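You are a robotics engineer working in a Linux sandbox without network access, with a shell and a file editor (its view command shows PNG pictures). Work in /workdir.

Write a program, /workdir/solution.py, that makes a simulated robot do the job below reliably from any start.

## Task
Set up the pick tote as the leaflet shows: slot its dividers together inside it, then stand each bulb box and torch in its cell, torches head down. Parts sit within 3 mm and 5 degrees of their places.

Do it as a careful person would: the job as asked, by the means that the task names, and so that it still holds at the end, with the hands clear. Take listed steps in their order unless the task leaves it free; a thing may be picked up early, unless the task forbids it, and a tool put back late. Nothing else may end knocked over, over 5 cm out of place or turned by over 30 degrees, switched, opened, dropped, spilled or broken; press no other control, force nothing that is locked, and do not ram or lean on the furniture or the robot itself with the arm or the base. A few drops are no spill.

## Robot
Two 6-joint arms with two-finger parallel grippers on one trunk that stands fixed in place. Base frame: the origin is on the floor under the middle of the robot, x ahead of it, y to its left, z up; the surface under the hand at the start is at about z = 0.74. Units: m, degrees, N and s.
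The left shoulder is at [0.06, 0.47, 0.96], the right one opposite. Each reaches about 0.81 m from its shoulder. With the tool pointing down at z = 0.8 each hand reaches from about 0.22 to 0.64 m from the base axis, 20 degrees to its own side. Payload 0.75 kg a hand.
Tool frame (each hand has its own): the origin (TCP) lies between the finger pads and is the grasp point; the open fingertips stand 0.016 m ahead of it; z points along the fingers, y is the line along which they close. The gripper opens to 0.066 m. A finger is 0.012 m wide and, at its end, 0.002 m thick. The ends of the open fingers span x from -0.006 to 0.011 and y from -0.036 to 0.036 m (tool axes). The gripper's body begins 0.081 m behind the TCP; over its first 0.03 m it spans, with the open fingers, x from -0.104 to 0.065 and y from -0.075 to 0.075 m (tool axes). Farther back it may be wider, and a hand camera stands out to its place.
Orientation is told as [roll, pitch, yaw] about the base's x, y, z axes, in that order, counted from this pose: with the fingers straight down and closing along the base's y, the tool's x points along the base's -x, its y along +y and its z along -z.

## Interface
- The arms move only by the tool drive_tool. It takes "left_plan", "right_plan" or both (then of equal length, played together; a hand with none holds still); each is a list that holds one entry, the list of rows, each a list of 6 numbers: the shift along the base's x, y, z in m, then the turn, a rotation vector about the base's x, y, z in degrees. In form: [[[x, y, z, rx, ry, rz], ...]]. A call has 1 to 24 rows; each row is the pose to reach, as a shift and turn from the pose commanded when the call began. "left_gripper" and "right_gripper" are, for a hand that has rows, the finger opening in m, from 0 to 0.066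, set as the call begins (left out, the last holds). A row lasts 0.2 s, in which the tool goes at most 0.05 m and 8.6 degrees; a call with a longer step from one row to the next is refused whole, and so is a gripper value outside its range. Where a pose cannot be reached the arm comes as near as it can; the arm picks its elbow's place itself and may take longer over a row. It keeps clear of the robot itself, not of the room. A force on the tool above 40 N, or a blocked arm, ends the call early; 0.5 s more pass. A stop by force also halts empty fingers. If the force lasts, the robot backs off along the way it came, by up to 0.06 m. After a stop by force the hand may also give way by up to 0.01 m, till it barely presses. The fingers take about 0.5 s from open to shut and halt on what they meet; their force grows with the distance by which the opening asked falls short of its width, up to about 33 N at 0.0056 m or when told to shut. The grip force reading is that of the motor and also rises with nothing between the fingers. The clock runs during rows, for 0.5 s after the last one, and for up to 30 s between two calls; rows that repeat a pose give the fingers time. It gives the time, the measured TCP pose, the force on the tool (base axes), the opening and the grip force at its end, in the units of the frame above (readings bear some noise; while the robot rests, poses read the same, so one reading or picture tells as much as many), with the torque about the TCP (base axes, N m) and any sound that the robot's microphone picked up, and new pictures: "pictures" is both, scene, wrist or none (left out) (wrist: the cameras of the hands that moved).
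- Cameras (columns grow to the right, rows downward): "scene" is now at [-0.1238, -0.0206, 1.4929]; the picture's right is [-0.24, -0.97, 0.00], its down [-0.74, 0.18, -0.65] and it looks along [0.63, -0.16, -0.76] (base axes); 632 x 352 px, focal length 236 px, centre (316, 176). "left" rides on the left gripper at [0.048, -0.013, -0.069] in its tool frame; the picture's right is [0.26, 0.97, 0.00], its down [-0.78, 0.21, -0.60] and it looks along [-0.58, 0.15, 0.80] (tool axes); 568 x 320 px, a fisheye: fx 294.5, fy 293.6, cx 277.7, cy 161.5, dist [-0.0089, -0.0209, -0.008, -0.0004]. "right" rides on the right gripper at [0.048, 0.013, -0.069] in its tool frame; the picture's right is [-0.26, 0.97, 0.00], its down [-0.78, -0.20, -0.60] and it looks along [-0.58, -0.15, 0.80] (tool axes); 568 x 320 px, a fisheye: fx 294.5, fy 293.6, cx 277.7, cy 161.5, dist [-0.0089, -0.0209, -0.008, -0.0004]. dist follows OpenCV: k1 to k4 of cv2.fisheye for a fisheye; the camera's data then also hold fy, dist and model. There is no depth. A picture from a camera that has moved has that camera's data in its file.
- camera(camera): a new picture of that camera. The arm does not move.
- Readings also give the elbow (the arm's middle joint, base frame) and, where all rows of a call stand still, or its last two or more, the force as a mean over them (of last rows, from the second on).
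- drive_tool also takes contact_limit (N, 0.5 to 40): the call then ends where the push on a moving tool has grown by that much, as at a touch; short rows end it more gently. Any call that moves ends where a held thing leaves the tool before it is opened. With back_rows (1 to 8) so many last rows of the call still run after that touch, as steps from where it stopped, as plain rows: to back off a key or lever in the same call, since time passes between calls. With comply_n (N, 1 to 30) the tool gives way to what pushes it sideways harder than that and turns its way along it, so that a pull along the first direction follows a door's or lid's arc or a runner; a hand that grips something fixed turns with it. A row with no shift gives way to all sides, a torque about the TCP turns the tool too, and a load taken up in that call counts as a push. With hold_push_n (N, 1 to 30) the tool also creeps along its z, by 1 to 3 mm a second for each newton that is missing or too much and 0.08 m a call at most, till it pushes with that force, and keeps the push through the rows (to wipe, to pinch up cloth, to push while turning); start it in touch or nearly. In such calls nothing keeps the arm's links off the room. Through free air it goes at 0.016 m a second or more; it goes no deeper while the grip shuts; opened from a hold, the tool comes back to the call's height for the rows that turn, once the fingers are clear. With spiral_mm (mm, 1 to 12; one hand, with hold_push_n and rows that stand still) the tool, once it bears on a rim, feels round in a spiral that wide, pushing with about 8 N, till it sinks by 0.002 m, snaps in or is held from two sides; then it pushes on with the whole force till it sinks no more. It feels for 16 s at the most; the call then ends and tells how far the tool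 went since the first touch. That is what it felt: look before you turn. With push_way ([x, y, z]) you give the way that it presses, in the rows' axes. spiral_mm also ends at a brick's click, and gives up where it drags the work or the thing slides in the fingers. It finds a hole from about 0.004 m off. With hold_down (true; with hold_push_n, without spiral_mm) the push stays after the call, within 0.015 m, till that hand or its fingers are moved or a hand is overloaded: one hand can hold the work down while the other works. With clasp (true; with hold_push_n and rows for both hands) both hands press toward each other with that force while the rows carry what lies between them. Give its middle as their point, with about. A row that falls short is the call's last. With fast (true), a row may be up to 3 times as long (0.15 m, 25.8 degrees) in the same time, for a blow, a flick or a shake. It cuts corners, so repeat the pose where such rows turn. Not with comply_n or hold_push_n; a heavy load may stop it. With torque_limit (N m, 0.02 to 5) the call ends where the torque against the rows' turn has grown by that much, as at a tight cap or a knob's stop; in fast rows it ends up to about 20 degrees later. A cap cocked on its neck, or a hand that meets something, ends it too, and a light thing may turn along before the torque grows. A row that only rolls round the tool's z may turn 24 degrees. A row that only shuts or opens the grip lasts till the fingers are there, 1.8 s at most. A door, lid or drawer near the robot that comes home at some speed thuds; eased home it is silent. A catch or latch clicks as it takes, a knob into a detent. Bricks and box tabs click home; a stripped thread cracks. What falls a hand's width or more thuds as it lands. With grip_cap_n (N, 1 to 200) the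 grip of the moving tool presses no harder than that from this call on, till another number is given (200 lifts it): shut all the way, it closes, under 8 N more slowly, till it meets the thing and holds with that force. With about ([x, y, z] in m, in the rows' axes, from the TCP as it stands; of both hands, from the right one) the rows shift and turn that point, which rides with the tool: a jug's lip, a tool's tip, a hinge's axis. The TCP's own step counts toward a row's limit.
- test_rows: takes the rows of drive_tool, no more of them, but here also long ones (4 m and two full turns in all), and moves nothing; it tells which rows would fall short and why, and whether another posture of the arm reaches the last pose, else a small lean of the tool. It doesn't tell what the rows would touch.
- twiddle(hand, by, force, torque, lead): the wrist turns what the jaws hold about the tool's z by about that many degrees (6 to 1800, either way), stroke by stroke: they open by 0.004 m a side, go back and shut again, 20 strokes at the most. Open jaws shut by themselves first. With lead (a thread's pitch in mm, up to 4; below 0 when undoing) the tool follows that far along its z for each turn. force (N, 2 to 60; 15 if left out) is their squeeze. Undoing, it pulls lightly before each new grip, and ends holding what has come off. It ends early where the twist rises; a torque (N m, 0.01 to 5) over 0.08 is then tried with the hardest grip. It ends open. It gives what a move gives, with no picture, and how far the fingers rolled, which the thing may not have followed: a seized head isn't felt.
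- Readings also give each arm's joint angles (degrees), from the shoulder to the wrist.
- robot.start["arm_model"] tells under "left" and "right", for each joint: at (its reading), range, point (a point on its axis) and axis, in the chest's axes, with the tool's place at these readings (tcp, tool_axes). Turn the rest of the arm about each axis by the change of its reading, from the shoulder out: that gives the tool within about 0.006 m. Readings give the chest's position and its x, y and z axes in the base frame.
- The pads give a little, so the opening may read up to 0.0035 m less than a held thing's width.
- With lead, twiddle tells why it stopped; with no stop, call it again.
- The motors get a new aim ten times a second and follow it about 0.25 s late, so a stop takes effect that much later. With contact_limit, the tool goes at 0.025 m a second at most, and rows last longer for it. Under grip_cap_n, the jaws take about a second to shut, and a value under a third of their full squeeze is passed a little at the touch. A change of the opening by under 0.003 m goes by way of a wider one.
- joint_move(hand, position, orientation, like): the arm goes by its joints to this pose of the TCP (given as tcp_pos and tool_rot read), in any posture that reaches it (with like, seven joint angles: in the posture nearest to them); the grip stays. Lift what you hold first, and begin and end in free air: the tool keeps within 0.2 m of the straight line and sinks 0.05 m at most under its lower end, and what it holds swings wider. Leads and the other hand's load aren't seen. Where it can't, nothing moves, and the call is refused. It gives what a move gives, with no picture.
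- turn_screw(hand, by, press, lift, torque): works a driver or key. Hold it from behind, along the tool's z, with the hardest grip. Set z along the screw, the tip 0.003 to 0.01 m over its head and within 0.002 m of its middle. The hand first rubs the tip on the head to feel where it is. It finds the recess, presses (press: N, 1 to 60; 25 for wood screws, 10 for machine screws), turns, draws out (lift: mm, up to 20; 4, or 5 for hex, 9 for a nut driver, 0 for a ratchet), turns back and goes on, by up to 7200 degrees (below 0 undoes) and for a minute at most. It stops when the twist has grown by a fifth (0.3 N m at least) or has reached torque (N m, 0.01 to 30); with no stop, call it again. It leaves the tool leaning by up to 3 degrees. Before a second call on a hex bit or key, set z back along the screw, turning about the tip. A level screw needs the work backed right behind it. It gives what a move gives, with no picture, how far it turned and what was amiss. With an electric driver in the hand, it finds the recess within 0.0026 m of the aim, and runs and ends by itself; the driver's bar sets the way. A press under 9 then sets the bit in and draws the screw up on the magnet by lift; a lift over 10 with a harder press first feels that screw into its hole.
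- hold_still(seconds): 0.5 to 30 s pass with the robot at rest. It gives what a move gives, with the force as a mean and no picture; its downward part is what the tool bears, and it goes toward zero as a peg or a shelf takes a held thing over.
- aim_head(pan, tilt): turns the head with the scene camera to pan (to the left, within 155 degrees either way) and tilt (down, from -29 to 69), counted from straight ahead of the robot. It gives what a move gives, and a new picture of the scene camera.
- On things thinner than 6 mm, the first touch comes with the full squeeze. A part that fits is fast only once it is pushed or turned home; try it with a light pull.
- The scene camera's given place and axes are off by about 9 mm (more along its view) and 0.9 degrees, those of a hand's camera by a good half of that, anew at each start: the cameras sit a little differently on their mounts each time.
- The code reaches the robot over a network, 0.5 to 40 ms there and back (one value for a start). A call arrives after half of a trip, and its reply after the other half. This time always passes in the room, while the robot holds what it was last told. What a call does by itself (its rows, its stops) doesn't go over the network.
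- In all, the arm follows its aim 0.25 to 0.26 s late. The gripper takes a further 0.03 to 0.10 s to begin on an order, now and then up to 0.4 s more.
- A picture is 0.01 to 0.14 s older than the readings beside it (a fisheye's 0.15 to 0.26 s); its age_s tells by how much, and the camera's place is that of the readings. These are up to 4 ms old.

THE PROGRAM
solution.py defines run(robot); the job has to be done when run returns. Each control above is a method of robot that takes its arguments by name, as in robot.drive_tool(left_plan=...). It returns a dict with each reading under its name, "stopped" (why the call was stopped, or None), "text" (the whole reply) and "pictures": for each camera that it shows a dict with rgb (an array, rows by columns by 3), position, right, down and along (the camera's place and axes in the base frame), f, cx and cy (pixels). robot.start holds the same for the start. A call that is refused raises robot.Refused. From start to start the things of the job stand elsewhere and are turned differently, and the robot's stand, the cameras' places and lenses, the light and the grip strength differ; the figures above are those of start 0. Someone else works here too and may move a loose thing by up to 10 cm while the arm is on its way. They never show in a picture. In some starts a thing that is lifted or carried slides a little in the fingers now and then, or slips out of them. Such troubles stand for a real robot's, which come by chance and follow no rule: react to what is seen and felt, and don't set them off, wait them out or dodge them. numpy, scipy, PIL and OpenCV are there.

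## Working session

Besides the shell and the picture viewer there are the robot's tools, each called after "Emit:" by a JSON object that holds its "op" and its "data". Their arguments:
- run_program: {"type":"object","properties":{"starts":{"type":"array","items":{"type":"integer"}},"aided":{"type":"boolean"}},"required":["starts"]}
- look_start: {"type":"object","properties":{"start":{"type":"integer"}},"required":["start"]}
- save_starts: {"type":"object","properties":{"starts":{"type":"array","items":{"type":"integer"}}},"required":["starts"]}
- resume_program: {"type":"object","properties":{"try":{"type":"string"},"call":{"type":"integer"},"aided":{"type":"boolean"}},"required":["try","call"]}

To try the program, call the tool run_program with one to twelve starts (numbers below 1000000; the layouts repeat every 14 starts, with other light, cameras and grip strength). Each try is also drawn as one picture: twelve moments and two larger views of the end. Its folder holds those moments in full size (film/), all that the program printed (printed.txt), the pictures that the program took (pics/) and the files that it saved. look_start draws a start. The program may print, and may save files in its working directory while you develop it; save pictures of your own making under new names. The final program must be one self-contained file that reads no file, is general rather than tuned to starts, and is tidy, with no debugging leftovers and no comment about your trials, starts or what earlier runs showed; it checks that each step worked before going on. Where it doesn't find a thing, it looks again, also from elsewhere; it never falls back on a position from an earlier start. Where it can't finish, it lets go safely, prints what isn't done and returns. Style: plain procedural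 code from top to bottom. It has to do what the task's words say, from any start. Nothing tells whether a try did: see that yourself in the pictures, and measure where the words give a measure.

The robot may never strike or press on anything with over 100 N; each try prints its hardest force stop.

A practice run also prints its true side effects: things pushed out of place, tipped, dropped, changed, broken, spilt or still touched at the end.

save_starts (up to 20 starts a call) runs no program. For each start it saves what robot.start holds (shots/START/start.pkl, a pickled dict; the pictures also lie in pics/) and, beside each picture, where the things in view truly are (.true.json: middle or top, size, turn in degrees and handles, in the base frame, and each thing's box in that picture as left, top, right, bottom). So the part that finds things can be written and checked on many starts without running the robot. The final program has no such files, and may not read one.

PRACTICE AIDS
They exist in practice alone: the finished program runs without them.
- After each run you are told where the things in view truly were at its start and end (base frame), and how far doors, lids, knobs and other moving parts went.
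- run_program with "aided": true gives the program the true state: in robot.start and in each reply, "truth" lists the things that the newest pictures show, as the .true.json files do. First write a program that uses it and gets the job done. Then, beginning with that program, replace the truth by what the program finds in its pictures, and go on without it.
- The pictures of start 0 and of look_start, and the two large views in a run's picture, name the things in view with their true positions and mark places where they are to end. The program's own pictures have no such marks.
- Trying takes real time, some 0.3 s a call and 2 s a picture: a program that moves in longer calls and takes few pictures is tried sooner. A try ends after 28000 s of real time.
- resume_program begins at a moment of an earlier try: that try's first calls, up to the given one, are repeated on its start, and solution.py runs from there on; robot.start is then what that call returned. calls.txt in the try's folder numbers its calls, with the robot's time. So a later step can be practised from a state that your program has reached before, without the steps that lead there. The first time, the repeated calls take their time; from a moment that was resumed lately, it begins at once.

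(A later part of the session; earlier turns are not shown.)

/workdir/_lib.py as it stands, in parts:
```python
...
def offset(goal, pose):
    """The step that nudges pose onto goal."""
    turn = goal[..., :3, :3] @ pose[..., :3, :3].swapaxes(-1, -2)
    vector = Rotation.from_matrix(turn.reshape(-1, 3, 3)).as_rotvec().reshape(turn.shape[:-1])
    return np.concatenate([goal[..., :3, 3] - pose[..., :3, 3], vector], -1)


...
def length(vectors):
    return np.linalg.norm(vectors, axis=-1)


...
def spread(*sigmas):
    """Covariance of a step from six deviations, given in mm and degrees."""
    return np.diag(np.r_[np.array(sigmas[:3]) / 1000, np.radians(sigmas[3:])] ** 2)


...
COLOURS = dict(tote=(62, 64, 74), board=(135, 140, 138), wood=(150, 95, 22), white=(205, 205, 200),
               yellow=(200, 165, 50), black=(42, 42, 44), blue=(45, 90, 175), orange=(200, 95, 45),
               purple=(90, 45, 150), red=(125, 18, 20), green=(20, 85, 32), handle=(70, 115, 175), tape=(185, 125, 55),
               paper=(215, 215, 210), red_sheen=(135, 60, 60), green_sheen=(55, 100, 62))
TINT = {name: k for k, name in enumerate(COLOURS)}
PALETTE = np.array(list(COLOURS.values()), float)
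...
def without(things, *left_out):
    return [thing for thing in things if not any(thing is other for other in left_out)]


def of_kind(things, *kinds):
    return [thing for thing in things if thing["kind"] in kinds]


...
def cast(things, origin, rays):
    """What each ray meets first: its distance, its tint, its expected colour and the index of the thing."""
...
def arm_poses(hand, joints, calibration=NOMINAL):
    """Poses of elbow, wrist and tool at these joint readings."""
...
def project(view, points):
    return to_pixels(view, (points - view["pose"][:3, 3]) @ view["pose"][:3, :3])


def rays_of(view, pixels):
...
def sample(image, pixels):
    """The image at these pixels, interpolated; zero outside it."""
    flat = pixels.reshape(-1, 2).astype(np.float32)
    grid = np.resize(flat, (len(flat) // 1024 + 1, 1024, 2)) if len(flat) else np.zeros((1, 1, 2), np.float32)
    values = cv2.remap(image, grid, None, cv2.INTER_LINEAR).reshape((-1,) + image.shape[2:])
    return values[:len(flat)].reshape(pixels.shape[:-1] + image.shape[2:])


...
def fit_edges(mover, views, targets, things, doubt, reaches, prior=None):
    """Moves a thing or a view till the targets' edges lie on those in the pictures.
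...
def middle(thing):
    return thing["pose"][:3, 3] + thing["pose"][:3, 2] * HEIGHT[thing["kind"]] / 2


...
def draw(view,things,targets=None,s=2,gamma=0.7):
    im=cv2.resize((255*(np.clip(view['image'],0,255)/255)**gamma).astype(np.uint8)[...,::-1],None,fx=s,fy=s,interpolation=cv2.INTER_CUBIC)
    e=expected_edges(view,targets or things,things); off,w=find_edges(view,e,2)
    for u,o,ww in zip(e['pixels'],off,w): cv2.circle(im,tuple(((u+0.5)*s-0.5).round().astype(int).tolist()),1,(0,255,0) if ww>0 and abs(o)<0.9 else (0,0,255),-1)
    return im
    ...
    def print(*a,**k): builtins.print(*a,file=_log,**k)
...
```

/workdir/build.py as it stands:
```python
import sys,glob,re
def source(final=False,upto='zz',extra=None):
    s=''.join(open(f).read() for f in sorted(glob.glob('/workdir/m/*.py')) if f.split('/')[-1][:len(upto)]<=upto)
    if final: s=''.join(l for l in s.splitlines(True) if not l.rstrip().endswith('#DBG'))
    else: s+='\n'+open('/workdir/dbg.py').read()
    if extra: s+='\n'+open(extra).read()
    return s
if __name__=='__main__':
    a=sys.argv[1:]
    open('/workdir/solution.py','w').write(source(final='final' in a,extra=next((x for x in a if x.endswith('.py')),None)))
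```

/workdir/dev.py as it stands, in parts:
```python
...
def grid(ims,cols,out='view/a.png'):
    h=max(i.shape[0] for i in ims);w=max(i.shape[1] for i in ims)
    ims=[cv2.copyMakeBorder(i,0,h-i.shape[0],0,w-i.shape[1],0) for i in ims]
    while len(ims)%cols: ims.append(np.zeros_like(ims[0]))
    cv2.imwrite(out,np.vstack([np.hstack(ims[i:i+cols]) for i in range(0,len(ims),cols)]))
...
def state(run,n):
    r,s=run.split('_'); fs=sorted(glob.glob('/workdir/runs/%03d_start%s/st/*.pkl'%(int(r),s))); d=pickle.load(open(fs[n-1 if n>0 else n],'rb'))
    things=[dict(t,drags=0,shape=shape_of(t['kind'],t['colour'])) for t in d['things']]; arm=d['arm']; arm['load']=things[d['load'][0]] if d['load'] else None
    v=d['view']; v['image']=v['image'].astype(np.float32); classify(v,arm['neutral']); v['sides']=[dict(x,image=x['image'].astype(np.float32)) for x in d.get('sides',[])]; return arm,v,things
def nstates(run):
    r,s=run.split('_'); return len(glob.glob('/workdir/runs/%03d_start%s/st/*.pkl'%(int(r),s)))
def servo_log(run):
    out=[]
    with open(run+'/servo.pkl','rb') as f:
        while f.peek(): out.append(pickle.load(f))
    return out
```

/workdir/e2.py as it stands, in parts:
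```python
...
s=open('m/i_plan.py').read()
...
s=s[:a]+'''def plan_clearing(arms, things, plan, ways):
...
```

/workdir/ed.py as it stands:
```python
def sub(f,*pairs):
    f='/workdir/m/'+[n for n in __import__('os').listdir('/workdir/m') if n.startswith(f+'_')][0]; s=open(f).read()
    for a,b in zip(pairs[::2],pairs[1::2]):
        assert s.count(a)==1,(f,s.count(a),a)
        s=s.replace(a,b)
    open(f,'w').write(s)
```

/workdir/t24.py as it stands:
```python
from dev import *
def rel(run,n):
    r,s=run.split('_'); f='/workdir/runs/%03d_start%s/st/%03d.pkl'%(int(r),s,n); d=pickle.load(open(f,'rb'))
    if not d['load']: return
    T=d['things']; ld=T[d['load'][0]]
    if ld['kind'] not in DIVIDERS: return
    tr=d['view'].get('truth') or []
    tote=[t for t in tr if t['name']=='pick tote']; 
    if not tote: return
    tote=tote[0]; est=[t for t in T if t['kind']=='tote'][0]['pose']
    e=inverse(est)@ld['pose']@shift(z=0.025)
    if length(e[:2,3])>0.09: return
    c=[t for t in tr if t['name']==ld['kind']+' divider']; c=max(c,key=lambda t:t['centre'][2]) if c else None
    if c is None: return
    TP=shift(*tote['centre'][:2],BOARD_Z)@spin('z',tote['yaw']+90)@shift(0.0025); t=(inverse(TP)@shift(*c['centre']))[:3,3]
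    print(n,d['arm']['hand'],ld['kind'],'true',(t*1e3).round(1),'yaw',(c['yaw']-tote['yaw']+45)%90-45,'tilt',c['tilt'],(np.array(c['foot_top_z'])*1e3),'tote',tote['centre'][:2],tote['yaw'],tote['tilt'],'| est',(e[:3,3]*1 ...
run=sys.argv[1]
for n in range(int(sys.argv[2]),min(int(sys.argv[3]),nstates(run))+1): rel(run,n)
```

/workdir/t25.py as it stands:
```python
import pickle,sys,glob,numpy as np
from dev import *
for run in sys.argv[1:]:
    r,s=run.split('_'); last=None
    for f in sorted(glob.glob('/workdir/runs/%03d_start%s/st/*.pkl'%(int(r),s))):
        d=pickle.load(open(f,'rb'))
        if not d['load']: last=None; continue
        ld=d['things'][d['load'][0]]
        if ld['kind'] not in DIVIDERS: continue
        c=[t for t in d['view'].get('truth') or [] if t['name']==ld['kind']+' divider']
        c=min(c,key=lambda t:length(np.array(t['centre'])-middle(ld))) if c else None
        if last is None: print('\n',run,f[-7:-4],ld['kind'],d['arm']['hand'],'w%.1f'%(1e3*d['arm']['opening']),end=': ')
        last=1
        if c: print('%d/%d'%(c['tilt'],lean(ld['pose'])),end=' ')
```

```bash
cd /workdir; sed -i "s/        if not d\['load'\]: last=None; continue/        if not d['load']:\n            if len(d['things'])>=full: last=None\n            continue\n        full=len(d['things'])/; s/r,s=run.split('_'); last=None/r,s=run.split('_'); last=None; full=99/" t25.py; cat > t27.py <<'E'
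from dev import *
# t27.py run:n ... zoom of the side view round the held divider (n = holder's look)
ims=[]
for a in sys.argv[1:]:
    run,n=a.split(':')[:2]; arm,v,T=state(run,int(n)); th=arm['load']; s=v['sides'][0]
    c=project(s,middle(th)[None]-[0,0,0.015])[0]; im=draw(s,T,[th,T[2]]+[t for t in T if t['placed']],s=3,gamma=0.8)
    x,y=int(np.clip(c[0]*3-330,0,im.shape[1]-660)),int(np.clip(c[1]*3-240,0,im.shape[0]-480)); ims.append(im[y:y+480,x:x+660])
grid(ims,2)
E
OMP_NUM_THREADS=1 python3 t27.py 17_22:35 17_22:7 17_9:33 17_4:41
```

```text
(no output)
```

View /workdir/view/a.png

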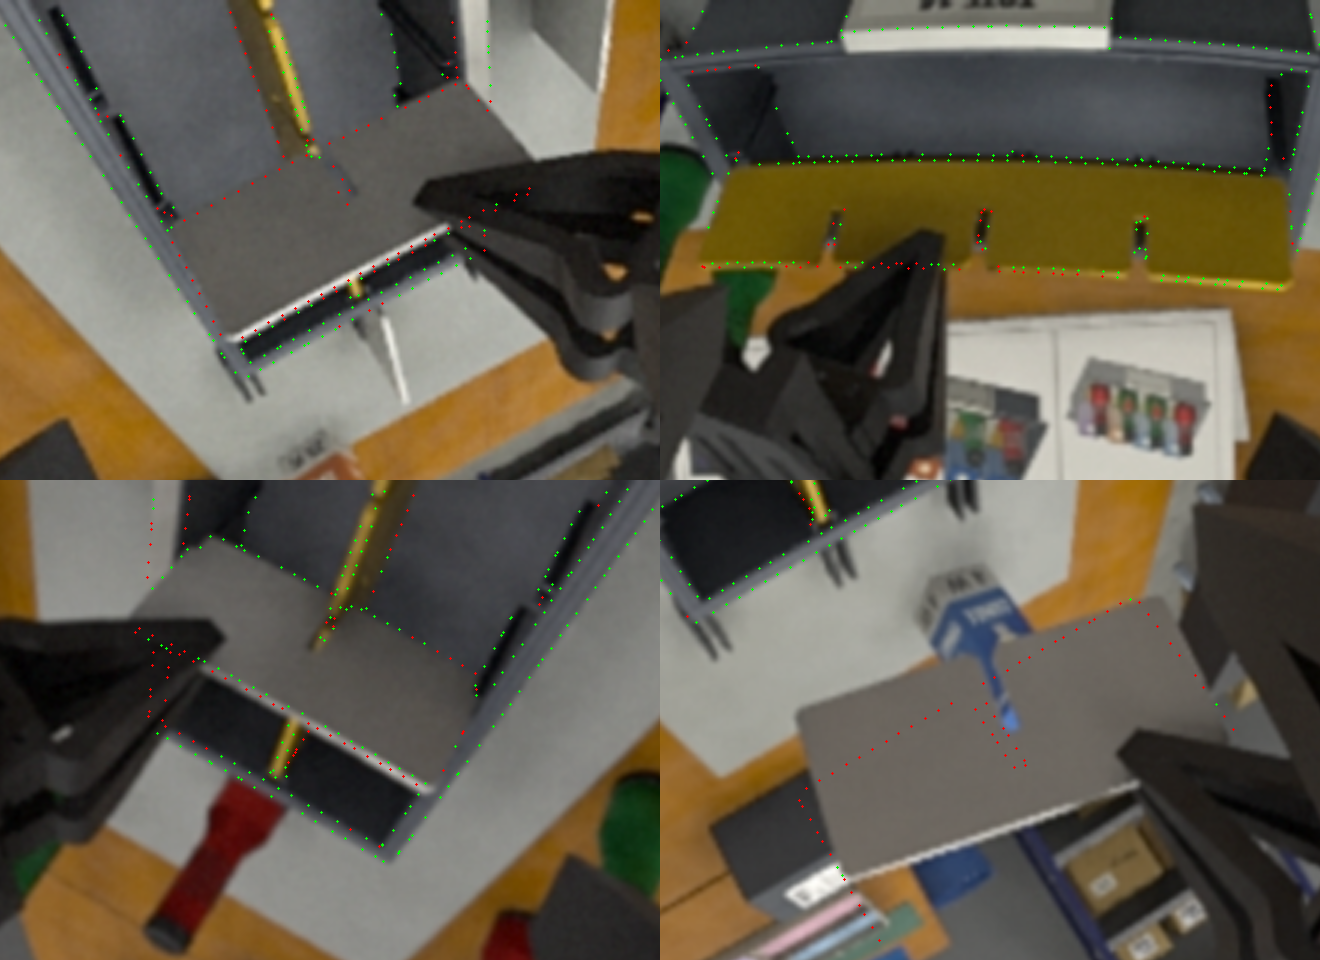

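```bash
cd /workdir; OMP_NUM_THREADS=1 python3 t24.py 17_22 33 70 | cut -c1-175; grep -E "PLAN|lowered|DONE|STOP|put:|down|watch" runs/017_start22/dbg.txt | cut -c1-110 | awk '/PLAN/{n++} n>=3' | head -24; OMP_NUM_THREADS=1 python3 t27.py 17_22:39 17_22:47 17_22:60 17_22:68
```

```text
33 left short true [  0.5  -1.  193. ] yaw 0.0 tilt 0 [917. 967.] tote [0.466, -0.03] -90.0 0 | est [  1.   -0.7 191.7] 0.2 0.5
35 left short true [-0.5 -1.  86. ] yaw 0.0 tilt 0 [809. 860.] tote [0.466, -0.03] -90.0 0 | est [ 0.3 -0.6 86.4] -0.1 0.2
37 left short true [ 1.5  0.  85. ] yaw 0.0 tilt 1 [808. 859.] tote [0.466, -0.03] -90.0 0 | est [ 0.9  0.4 83.8] -0.2 0.3
39 left short true [ 0.5 -2.  79. ] yaw 0.0 tilt 0 [803. 853.] tote [0.466, -0.031] -90.0 0 | est [-0.  -2.8 78.1] -0.6 0.8
41 left short true [ 1.5  0.  85. ] yaw 0.0 tilt 1 [808. 859.] tote [0.466, -0.031] -90.0 0 | est [ 0.6  0.5 83.8] 0.1 0.2
43 left short true [ 1.5 -2.  79. ] yaw 0.0 tilt 0 [803. 853.] tote [0.466, -0.031] -90.0 0 | est [-0.4 -2.2 77.6] -0.3 0.9
45 left short true [ 1.5  0.  87. ] yaw 0.0 tilt 1 [811. 861.] tote [0.467, -0.031] -90.0 0 | est [ 0.6  0.6 85.8] -0.2 0.1
47 left short true [ 0.5 -3.  79. ] yaw 0.0 tilt 1 [803. 854.] tote [0.467, -0.031] -90.0 0 | est [ 0.1 -3.6 78. ] -0.2 1.1
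49 left short true [ 0.5  0.  88. ] yaw 0.0 tilt 1 [811. 862.] tote [0.467, -0.031] -90.0 0 | est [ 0.1  0.2 86.9] -0.0 0.3
51 left short true [ 1.5 -4.  79. ] yaw 0.0 tilt 1 [803. 854.] tote [0.467, -0.031] -90.0 0 | est [ 0.  -3.6 77.9] -0.2 1.0
56 left short true [ -0.5  57.  190. ] yaw 0.0 tilt 0 [914. 965.] tote [0.467, -0.031] -90.0 0 | est [ -0.5  57.2 189.9] -0.1 0.2
58 left short true [-0.5 59.  83. ] yaw 0.0 tilt 1 [807. 858.] tote [0.467, -0.031] -90.0 0 | est [-0.2 59.1 83.8] 0.0 0.3
60 left short true [ 0.5 58.  94. ] yaw 0.0 tilt 16 [804. 882.] tote [0.467, -0.031] -90.0 0 | est [-0.  58.2 85.7] 0.1 0.1
62 left short true [-0.5 58.  86. ] yaw 1.0 tilt 1 [810. 861.] tote [0.467, -0.031] -90.0 0 | est [-0.3 58.1 86.3] 0.3 0.2
64 left short true [ 4.5 57.  94. ] yaw 0.0 tilt 20 [801. 885.] tote [0.467, -0.031] -90.0 0 | est [-0.1 57.8 84.8] 0.2 0.4
66 left short true [-0.5 57.  68. ] yaw 0.0 tilt 1 [791. 843.] tote [0.467, -0.031] -90.0 0 | est [-0.5 57.2 68.2] 0.1 0.4
68 left short true [ 0.5 -7.  53. ] yaw 0.0 tilt 0 [777. 828.] tote [0.467, -0.031] -90.0 0 | est [ 0.2 57.5 31.9] 0.0 0.1
PLAN short divider [0.39 0.17 0.75] lean 0 left cost 1.0 tilt 32 slant -0.00 None
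   watch (np.float64(0.2613123000954061), array([ 18.36,  43.07,  56.34,  43.9 ,  88.94, -73.31]))
    lowered 0.04 [-0.5 -2.4  9.1  0.5  0.3 -0.4] [-4.7, 5.2, 5.6]
    lowered 0.04 [-1.1 -2.1  8.6 -0.1  0.3 -0. ] [-7.7, 9.9, 4.3]
    lowered 0.04 [-0.  -3.7  9.7 -0.7  0.  -0. ] [-6.0, 7.4, 4.0]
    lowered 0.04 [-0.2 -3.7  9.3 -0.5 -0.4 -0.1] [-5.8, 6.7, 4.4]
  put: it doesn't go in
DONE it doesn't go in False misfit 9.00
PLAN short divider [0.46 0.17 0.75] lean 0 left cost 0.1 tilt 16 slant 0.00 None
   watch (np.float64(0.19152322259891874), array([  22.95,   15.19,  100.21,   50.29,   49.11, -116.24]))
    lowered 0.04 [-0.5 -0.6 -1.  -0.1  0.  -0.1] [-4.7, 5.7, 0.9]
    lowered 0.0035 [ 0.2 -0.2 -0.6 -0.1  0.   0.1] [-2.3, 2.5, 1.3]
    down [ 0.2 -0.5  0.1 -0.4  0.   0. ]
DONE None True misfit 0.23
PLAN short divider [ 0.48 -0.04  0.81] lean 1 right cost 0.1 tilt 16 slant 0.02 None
DONE the fingers missed it False misfit 9.00
PLAN short divider [ 0.35 -0.04  0.75] lean 0 right cost 0.5 tilt 0 slant -0.00 None
   watch (np.float64(0.1931832226675447), array([-31.85,  20.98,  91.53, -43.8 ,  46.01, 105.01]))
    lowered 0.04 [-0.4  0.1 -1.3  0.1  0.1  0.1] [-1.5, -1.7, 1.5]
    lowered 0.0035 [ 0.3  0.1  0.2  0.2 -0.  -0.2] [0.3, 0.2, 2.1]
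    down [ 0.9  0.5  0.5  0.2 -0.3  0.1]
DONE None True misfit 0.02
PLAN short divider [ 0.48 -0.04  0.81] lean 5 right cost 0.1 tilt 10 slant -0.10 None
DONE the fingers missed it False misfit 9.00
```

View /workdir/view/a.png

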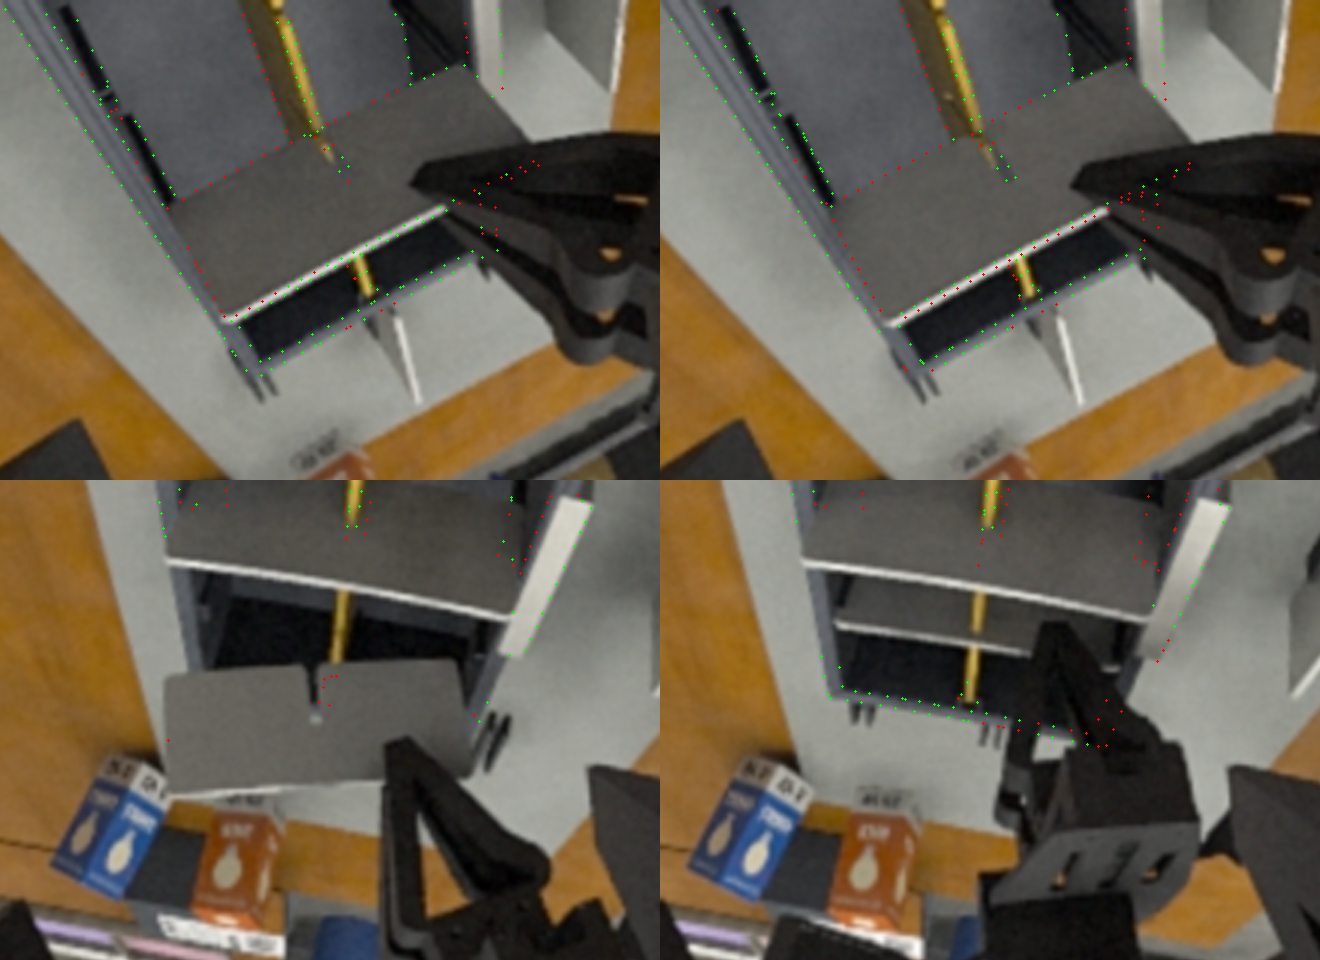

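```bash
cd /workdir; cat > t28.py <<'E'
from dev import *
S=servo_log('runs/017_start22')
on=0
for k,e in enumerate(S):
    if e['hand']=='left' and e['load']=='short' and abs(e['path'][-1][0]+62)<2 and e['path'][-1][1]>50:
        P=arm_poses('left',np.array([e['path'][-1],e['joints']]))[2]; d=offset(P[1],P[0])*U
        print(k,'n%d'%len(e['path']),'z%.1f'%(P[0][2,3]*1e3),'free',int(e['free']),'way',e['way'].round(1),'dj',(e['joints']-e['path'][-1]).round(2),'mm',d[:3].round(1),'srv',e['servo'][1:3].ravel().round(2))
E
OMP_NUM_THREADS=1 python3 t28.py | cut -c1-200
```

```text
63 n63 z959.3 free 1 way [-1.  1. -1.  1.  1.  1.] dj [ 0.    0.12 -0.72  0.07  0.33 -0.03] mm [ 0.6 -0.4  2.9] srv [-0.04  0.66  0.11  0.45]
65 n12 z854.9 free 1 way [-0.6  1.   1.   1.  -1.  -1. ] dj [-0.08 -0.02 -0.06  0.16 -0.01 -0.47] mm [-0.1 -0.6  0.8] srv [-0.01  0.65 -0.03  0.42]
66 n2 z853.9 free 1 way [ 0.8  0.9  1.  -1.  -1.   1. ] dj [-0.09 -0.06  0.09 -0.01 -0.32 -0.04] mm [-0.6 -1.4  0.3] srv [-0.02  0.65 -0.04  0.42]
67 n2 z853.9 free 1 way [ 0.9  0.6 -0.9  0.1  1.   0.4] dj [-0.06  0.   -0.12 -0.12 -0.09  0.1 ] mm [-0.5 -1.2  0.5] srv [-0.02  0.65 -0.02  0.42]
68 n2 z853.9 free 1 way [ 0.6 -0.   1.   1.   0.9 -1. ] dj [-0.08  0.02  0.06  0.01  0.3   0.02] mm [-1.   0.8 -0.8] srv [-0.02  0.65 -0.02  0.42]
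69 n2 z853.9 free 1 way [ 0.8 -0.2 -0.6 -0.1 -1.  -0.2] dj [-0.07 -0.03 -0.06  0.09  0.15 -0.01] mm [-0.3 -0.1  0.7] srv [-0.02  0.65 -0.01  0.41]
70 n2 z855.0 free 1 way [-0. -1.  1.  1. -1. -1.] dj [-0.01  0.16  0.04  0.23 -0.13  0.01] mm [ 0.4  0.1 -1.6] srv [-0.02  0.65 -0.01  0.41]
71 n6 z839.3 free 0 way [ 1.  1. -1. -1. -1.  1.] dj [-0.26 -0.47 -0.56  0.4   0.42  0.29] mm [-0.  -2.9  8.9] srv [0.03 0.67 0.   0.41]
72 n2 z855.8 free 1 way [ 0.9 -1.   1.   1.  -1.  -1. ] dj [ 0.03  0.41 -0.37 -0.14 -0.07  0.25] mm [ 0.4 -0.8 -2.4] srv [0.03 0.67 0.   0.41]
73 n2 z854.8 free 1 way [-0.3 -1.   1.   1.  -0.4 -1. ] dj [ 0.02  0.26 -0.29 -0.17  0.28  0.03] mm [-0.1  0.3 -1.5] srv [ 0.12  0.71 -0.08  0.43]
74 n6 z839.9 free 0 way [ 1.  1. -1. -1.  1.  1.] dj [-0.24 -0.95  0.49  0.43 -0.27 -0.32] mm [-0.8 -2.   8.3] srv [ 0.18  0.73 -0.15  0.44]
75 n2 z856.4 free 1 way [ 0.8 -1.   1.   1.   1.   1. ] dj [-0.1   0.42 -0.27  0.05  0.46  0.22] mm [-1.   0.6 -3.2] srv [ 0.18  0.73 -0.15  0.44]
76 n2 z855.4 free 1 way [ 1.  -1.   1.  -0.1 -1.  -1. ] dj [ 0.04 -0.18  0.22 -0.11 -0.11  0.29] mm [-0.1  0.3  0.5] srv [ 0.28  0.76 -0.21  0.46]
77 n6 z840.1 free 0 way [-0.   1.  -1.  -0.2 -1.  -1. ] dj [-0.22 -0.74  0.05  0.36 -0.2  -0.33] mm [-0.2 -2.9  8.5] srv [ 0.23  0.75 -0.16  0.45]
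78 n2 z855.9 free 1 way [ 0.4 -1.   0.5  0.6  1.   1. ] dj [-0.09  0.68 -0.48 -0.04  0.38 -0.01] mm [-0.9  0.  -4.8] srv [ 0.23  0.75 -0.16  0.45]
79 n2 z854.9 free 1 way [ 0.9 -1.   1.   0.7 -1.  -0.7] dj [-0.1  -0.41  0.63  0.29 -0.38 -0.42] mm [-0.7 -0.1  1.4] srv [ 0.37  0.78 -0.16  0.45]
80 n6 z840.1 free 0 way [ 1.  1. -1. -1. -1.  1.] dj [-0.27 -0.53 -0.37  0.37  0.16 -0.21] mm [-0.3 -3.2  8.5] srv [ 0.28  0.76 -0.02  0.42]
82 n2 z849.7 free 0 way [-0.  -0.8 -0.8 -0.4  1.   0.9] dj [-0.01 -0.14 -0.24 -0.04 -0.53  0.03] mm [ 0.9 -2.9  3.2] srv [ 0.28  0.76 -0.02  0.42]
```

```bash
cd /workdir; cat > t29.py <<'E'
from dev import *
# measured colour of vertical faces against the model, by tint
rows={}
for run in ['17_18','17_22','17_23','17_32','17_4','17_9','16_20','16_21','16_24','16_25','16_12','16_17']:
    acc={}
    for n in range(2,nstates(run),7):
        arm,v,T=state(run,n)
        px=np.mgrid[5:563:5,5:315:5].reshape(2,-1).T.astype(float); px=px[sample(v['clear'],px)>0]
        d,tint,col,who=cast(T,v['pose'][:3,3],rays_of(v,px)); sh=col[:,0]/PALETTE[tint][:,0]; im=sample(v['image'],px)
        b=(tint==TINT['board'])&(sh>0.99)&(who>=0)
        if b.sum()<100: continue
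        ref=np.median(im[b].mean(1))
        for name in ('tote','white','yellow','blue','orange','purple'):
            for lab,m in (('up',sh>0.97),('side',abs(sh-0.62)<0.03)):
                k=(tint==TINT[name])&m&(who>=0)
                if k.sum()>12: acc.setdefault((name,lab),[]).append(np.median(im[k].mean(1))/ref*137.7/PALETTE[TINT[name]].mean())
    print(run,' '.join('%s-%s %.2f(%.2f-%.2f)'%(k[0][:3],k[1][0],np.median(a),np.percentile(a,15),np.percentile(a,85)) for k,a in sorted(acc.items()) if len(a)>1 and k[0] in('tote','white','yellow','blue')))
E
OMP_NUM_THREADS=1 python3 t29.py
```

```text
17_18 blu-s 0.62(0.60-0.65) tot-s 0.51(0.32-0.96) tot-u 1.09(0.91-1.25) whi-s 0.41(0.30-0.53) whi-u 1.02(0.87-1.09) yel-s 0.36(0.32-0.41) yel-u 1.03(0.97-1.06)
17_22 blu-s 0.60(0.53-0.67) tot-s 0.33(0.28-0.86) tot-u 1.06(0.86-1.21) whi-s 0.51(0.34-0.56) whi-u 1.06(0.82-1.19) yel-s 0.33(0.27-0.36) yel-u 1.03(0.78-1.15)
17_23 blu-s 0.69(0.52-0.75) tot-s 0.28(0.26-0.41) tot-u 0.98(0.74-1.48) whi-s 0.50(0.29-0.52) whi-u 0.96(0.75-1.13) yel-s 0.34(0.22-0.49) yel-u 0.91(0.65-1.13)
17_32 blu-s 0.59(0.57-0.66) tot-s 0.30(0.26-0.45) tot-u 1.05(0.79-1.26) whi-s 0.46(0.38-0.50) whi-u 0.96(0.87-1.07) yel-s 0.34(0.24-0.39) yel-u 0.95(0.83-1.03)
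17_4 blu-s 0.69(0.63-0.79) tot-s 0.54(0.31-0.98) tot-u 1.20(0.98-1.36) whi-s 0.44(0.29-0.47) whi-u 1.06(0.93-1.28) yel-s 0.36(0.33-0.45) yel-u 1.14(1.03-1.18)
17_9 blu-s 0.54(0.52-0.55) tot-s 0.41(0.24-0.48) tot-u 0.87(0.70-1.23) whi-s 0.38(0.33-0.46) whi-u 0.89(0.51-1.15) yel-s 0.37(0.31-0.54) yel-u 0.97(0.75-1.11)
16_20 blu-s 0.43(0.31-0.64) blu-u 1.02(0.72-1.20) tot-s 0.40(0.22-0.47) tot-u 0.72(0.65-1.23) whi-s 0.41(0.22-0.48) whi-u 0.70(0.53-1.05) yel-s 0.23(0.16-0.45) yel-u 0.81(0.69-0.89)
16_21 blu-s 0.55(0.31-0.65) blu-u 1.00(0.87-1.20) tot-s 0.39(0.24-0.51) tot-u 1.08(0.82-1.29) whi-s 0.33(0.23-0.47) whi-u 1.04(0.70-1.19) yel-s 0.28(0.12-0.37) yel-u 0.80(0.73-0.95)
16_24 blu-s 0.50(0.34-0.62) blu-u 1.08(0.89-1.15) tot-s 0.37(0.25-0.53) tot-u 1.02(0.77-1.13) whi-s 0.32(0.16-0.52) whi-u 0.95(0.80-1.07) yel-s 0.32(0.25-0.39) yel-u 0.95(0.67-1.02)
16_25 blu-s 0.49(0.31-0.60) blu-u 1.03(0.53-1.22) tot-s 0.34(0.20-0.43) tot-u 0.96(0.75-1.19) whi-s 0.28(0.21-0.44) whi-u 0.92(0.70-1.04) yel-s 0.24(0.14-0.35) yel-u 0.83(0.64-1.00)
16_12 blu-s 0.51(0.36-0.64) blu-u 0.99(0.93-1.08) tot-s 0.42(0.21-0.49) tot-u 1.02(0.78-1.10) whi-s 0.34(0.26-0.49) whi-u 0.93(0.87-1.03) yel-s 0.29(0.16-0.39) yel-u 0.91(0.77-1.00)
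16_17 blu-s 0.40(0.27-0.55) blu-u 0.97(0.62-1.12) tot-s 0.29(0.17-0.54) tot-u 0.97(0.68-1.24) whi-s 0.25(0.14-0.37) whi-u 0.84(0.54-1.05) yel-s 0.32(0.21-0.41) yel-u 0.83(0.70-0.94)
```

```bash
cd /workdir; python3 - <<'E'
from ed import sub
sub('b','''(0.62 + 0.38 * np.maximum(upward, -0.3))''','''(SHADE + (1 - SHADE) * np.maximum(upward, -0.2))''','''PALETTE = np.array(list(COLOURS.values()), float)
''','''PALETTE = np.array(list(COLOURS.values()), float)
SHADE = 0.62
''')
E
cat > t30.py <<'E'
from dev import *
L.print=lambda *a,**k:None
res={}
for run in sys.argv[1:]:
    for n in range(2,nstates(run),6):
        arm,v,T=state(run,n); p0=v['pose']
        for sh in (0.62,0.52,0.44):
            L.SHADE=sh; v['pose']=p0
            lm=of_kind(without(T,arm['load']),'board','tote','long','short')
            a,e,W=fit_edges(v,[v],lm,T,spread(1,1,1,.3,.3,.3),(3,2)); 
            if e>100: res.setdefault(('kit',sh),[]).append((a,e))
            if arm['load'] is not None: v['pose']=p0
            for t in of_kind(T,'box','torch'):
                if length(middle(t)-v['pose'][:3,3])>0.22: continue
                p=t['pose']; a,e,W=fit_edges(t,[v],[t],T,spread(1,1,1,1,1,1),(4,2,2)); t['pose']=p
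                if e>40: res.setdefault((t['kind']+('H' if t is arm['load'] else 'P' if t['placed'] else 'F'),sh),[]).append((a,e))
for k,r in sorted(res.items()):
    r=np.array(r); s=r[:,0]/r[:,1]; print(k,len(r),'agree %.0f exp %.0f share %.3f p10 %.2f'%(*r.mean(0),s.mean(),np.percentile(s,10)))
E
(OMP_NUM_THREADS=1 python3 t30.py 16_21 16_22 16_24 > /tmp/a.txt &  OMP_NUM_THREADS=1 python3 t30.py 16_12 16_25 16_20 > /tmp/b.txt; wait); paste /tmp/a.txt /tmp/b.txt
```

```text
('boxF', 0.44) 7 agree 144 exp 185 share 0.784 p10 0.60	('boxF', 0.44) 11 agree 142 exp 218 share 0.686 p10 0.11
('boxF', 0.52) 7 agree 145 exp 185 share 0.787 p10 0.61	('boxF', 0.52) 11 agree 143 exp 218 share 0.688 p10 0.10
('boxF', 0.62) 7 agree 134 exp 147 share 0.913 p10 0.74	('boxF', 0.62) 11 agree 141 exp 206 share 0.731 p10 0.10
('boxH', 0.44) 14 agree 268 exp 293 share 0.914 p10 0.86	('boxH', 0.44) 14 agree 244 exp 266 share 0.915 p10 0.82
('boxH', 0.52) 14 agree 268 exp 293 share 0.915 p10 0.86	('boxH', 0.52) 14 agree 246 exp 266 share 0.920 p10 0.84
('boxH', 0.62) 14 agree 268 exp 287 share 0.926 p10 0.89	('boxH', 0.62) 14 agree 248 exp 265 share 0.931 p10 0.84
('boxP', 0.44) 31 agree 102 exp 137 share 0.787 p10 0.42	('boxP', 0.44) 26 agree 128 exp 165 share 0.803 p10 0.57
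('boxP', 0.52) 31 agree 102 exp 137 share 0.784 p10 0.39	('boxP', 0.52) 25 agree 132 exp 166 share 0.826 p10 0.67
('boxP', 0.62) 31 agree 102 exp 138 share 0.785 p10 0.39	('boxP', 0.62) 25 agree 132 exp 166 share 0.827 p10 0.67
('kit', 0.44) 64 agree 298 exp 357 share 0.836 p10 0.75	('kit', 0.44) 56 agree 308 exp 370 share 0.840 p10 0.76
('kit', 0.52) 64 agree 295 exp 357 share 0.832 p10 0.74	('kit', 0.52) 56 agree 304 exp 371 share 0.832 p10 0.75
('kit', 0.62) 64 agree 291 exp 351 share 0.835 p10 0.73	('kit', 0.62) 56 agree 300 exp 365 share 0.834 p10 0.75
('torchF', 0.44) 18 agree 141 exp 195 share 0.724 p10 0.56	('torchF', 0.44) 11 agree 125 exp 179 share 0.679 p10 0.43
('torchF', 0.52) 18 agree 147 exp 195 share 0.755 p10 0.59	('torchF', 0.52) 11 agree 127 exp 181 share 0.682 p10 0.41
('torchF', 0.62) 18 agree 150 exp 195 share 0.774 p10 0.60	('torchF', 0.62) 11 agree 130 exp 182 share 0.696 p10 0.44
('torchH', 0.44) 14 agree 207 exp 297 share 0.699 p10 0.62	('torchH', 0.44) 11 agree 243 exp 329 share 0.727 p10 0.56
('torchH', 0.52) 14 agree 205 exp 296 share 0.693 p10 0.63	('torchH', 0.52) 11 agree 249 exp 329 share 0.746 p10 0.62
('torchH', 0.62) 14 agree 199 exp 297 share 0.670 p10 0.61	('torchH', 0.62) 11 agree 246 exp 329 share 0.738 p10 0.62
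('torchP', 0.44) 12 agree 168 exp 213 share 0.784 p10 0.68	('torchP', 0.44) 6 agree 134 exp 174 share 0.733 p10 0.62
('torchP', 0.52) 12 agree 168 exp 212 share 0.793 p10 0.70	('torchP', 0.52) 6 agree 133 exp 170 share 0.734 p10 0.62
('torchP', 0.62) 12 agree 164 exp 212 share 0.768 p10 0.64	('torchP', 0.62) 6 agree 131 exp 171 share 0.724 p10 0.62
```

```bash
cd /workdir; python3 - <<'E'
from ed import sub
sub('b','''(SHADE + (1 - SHADE) * np.maximum(upward, -0.2))''','''(0.62 + 0.38 * np.maximum(upward, -0.3))''','''SHADE = 0.62
''','')
E
sed -n 1,63p m/d_vision.py; grep -n "def anneal" -A16 m/d_vision.py
```

```text
# ---------------------------------------------------------------- pictures

def make_view(picture):
    rgb = picture["rgb"].astype(np.float32)
    left, _, right = np.linalg.svd(np.array([picture["right"], picture["down"], picture["along"]]).T)
    pose = shift(*picture["position"])
    pose[:3, :3] = left @ right
    return dict(image=cv2.GaussianBlur(rgb, (0, 0), 0.6), pose=pose, lens=picture.get("dist"),
                focal=np.array([picture["f"], picture.get("fy", picture["f"])]),
                centre=np.array([picture["cx"], picture["cy"]]), clear=np.ones(rgb.shape[:2], np.uint8))


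def bulge(lens, angle):
    square = angle * angle
    return 1 + square * (lens[0] + square * (lens[1] + square * (lens[2] + square * lens[3])))


def to_pixels(view, local):
    """Pixels of points given in the camera's frame."""
    if view["lens"] is None:
        scale = 1 / np.maximum(local[..., 2], 1e-3)
    else:
        radius = np.hypot(local[..., 0], local[..., 1]) + 1e-9
        angle = np.minimum(np.arctan2(radius, local[..., 2]), 1.5)
        scale = angle * bulge(view["lens"], angle) / radius
    return local[..., :2] * scale[..., None] * view["focal"] + view["centre"]


def project(view, points):
    return to_pixels(view, (points - view["pose"][:3, 3]) @ view["pose"][:3, :3])


def rays_of(view, pixels):
    flat = (pixels - view["centre"]) / view["focal"]
    radius = length(flat) + 1e-9
    angle = np.arctan(radius)
    if view["lens"] is not None:
        for _ in range(6):
            angle = np.minimum(radius / bulge(view["lens"], angle), 1.4)
    local = np.concatenate([flat * (np.sin(angle) / radius)[..., None], np.cos(angle)[..., None]], -1)
    return local @ view["pose"][:3, :3].T


def sample(image, pixels):
    """The image at these pixels, interpolated; zero outside it."""
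    flat = pixels.reshape(-1, 2).astype(np.float32)
    grid = np.resize(flat, (len(flat) // 1024 + 1, 1024, 2)) if len(flat) else np.zeros((1, 1, 2), np.float32)
    values = cv2.remap(image, grid, None, cv2.INTER_LINEAR).reshape((-1,) + image.shape[2:])
    return values[:len(flat)].reshape(pixels.shape[:-1] + image.shape[2:])


def mask_fingers(view, mount, opening):
    """Marks where a hand camera sees neither the fingers nor the rim of its lens."""
    clear = np.zeros(view["clear"].shape, np.uint8)
    cv2.circle(clear, tuple(int(c) for c in view["centre"]), int(0.97 * view["focal"][0]), 1, -1)
    for corners, _ in finger_parts(opening):
        outline = np.linspace(corners[:, None], corners[None], 5).reshape(-1, 3)
        pixels = to_pixels(view, carried(inverse(mount), outline))
        cv2.fillConvexPoly(clear, cv2.convexHull(pixels.round().astype(np.int32)), 0)
    view["clear"] = cv2.erode(clear, np.ones((7, 7)), borderValue=0)

209:def anneal(score, guesses, jitter, rounds=8, keep=12, brood=8):
210-    """Random search from a population of guesses. jitter is a square root of the first round's covariance."""
211-    values = score(guesses)
212-    for k in range(rounds):
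213-        best = np.argsort(-values)[:keep]
214-        children = np.repeat(guesses[best], brood, 0)
215-        children += RANDOM.normal(size=children.shape) @ jitter.T * 0.75 ** k * RANDOM.uniform(0.3, 1.3, (len(children), 1))
216-        guesses, values = np.vstack([guesses[best], children]), np.r_[values[best], score(children)]
217-    return guesses[values.argmax()], values.max()
218-
219-
220-def flat_poses(places, z):
221-    return shift(places[..., 0], places[..., 1], z) @ spin("z", places[..., 2])
222-
223-
224-def scene_patches(things, eye):
225-    """Patches of the things, in the world frame, that are not hidden from this eye. Small things count for more."""
```

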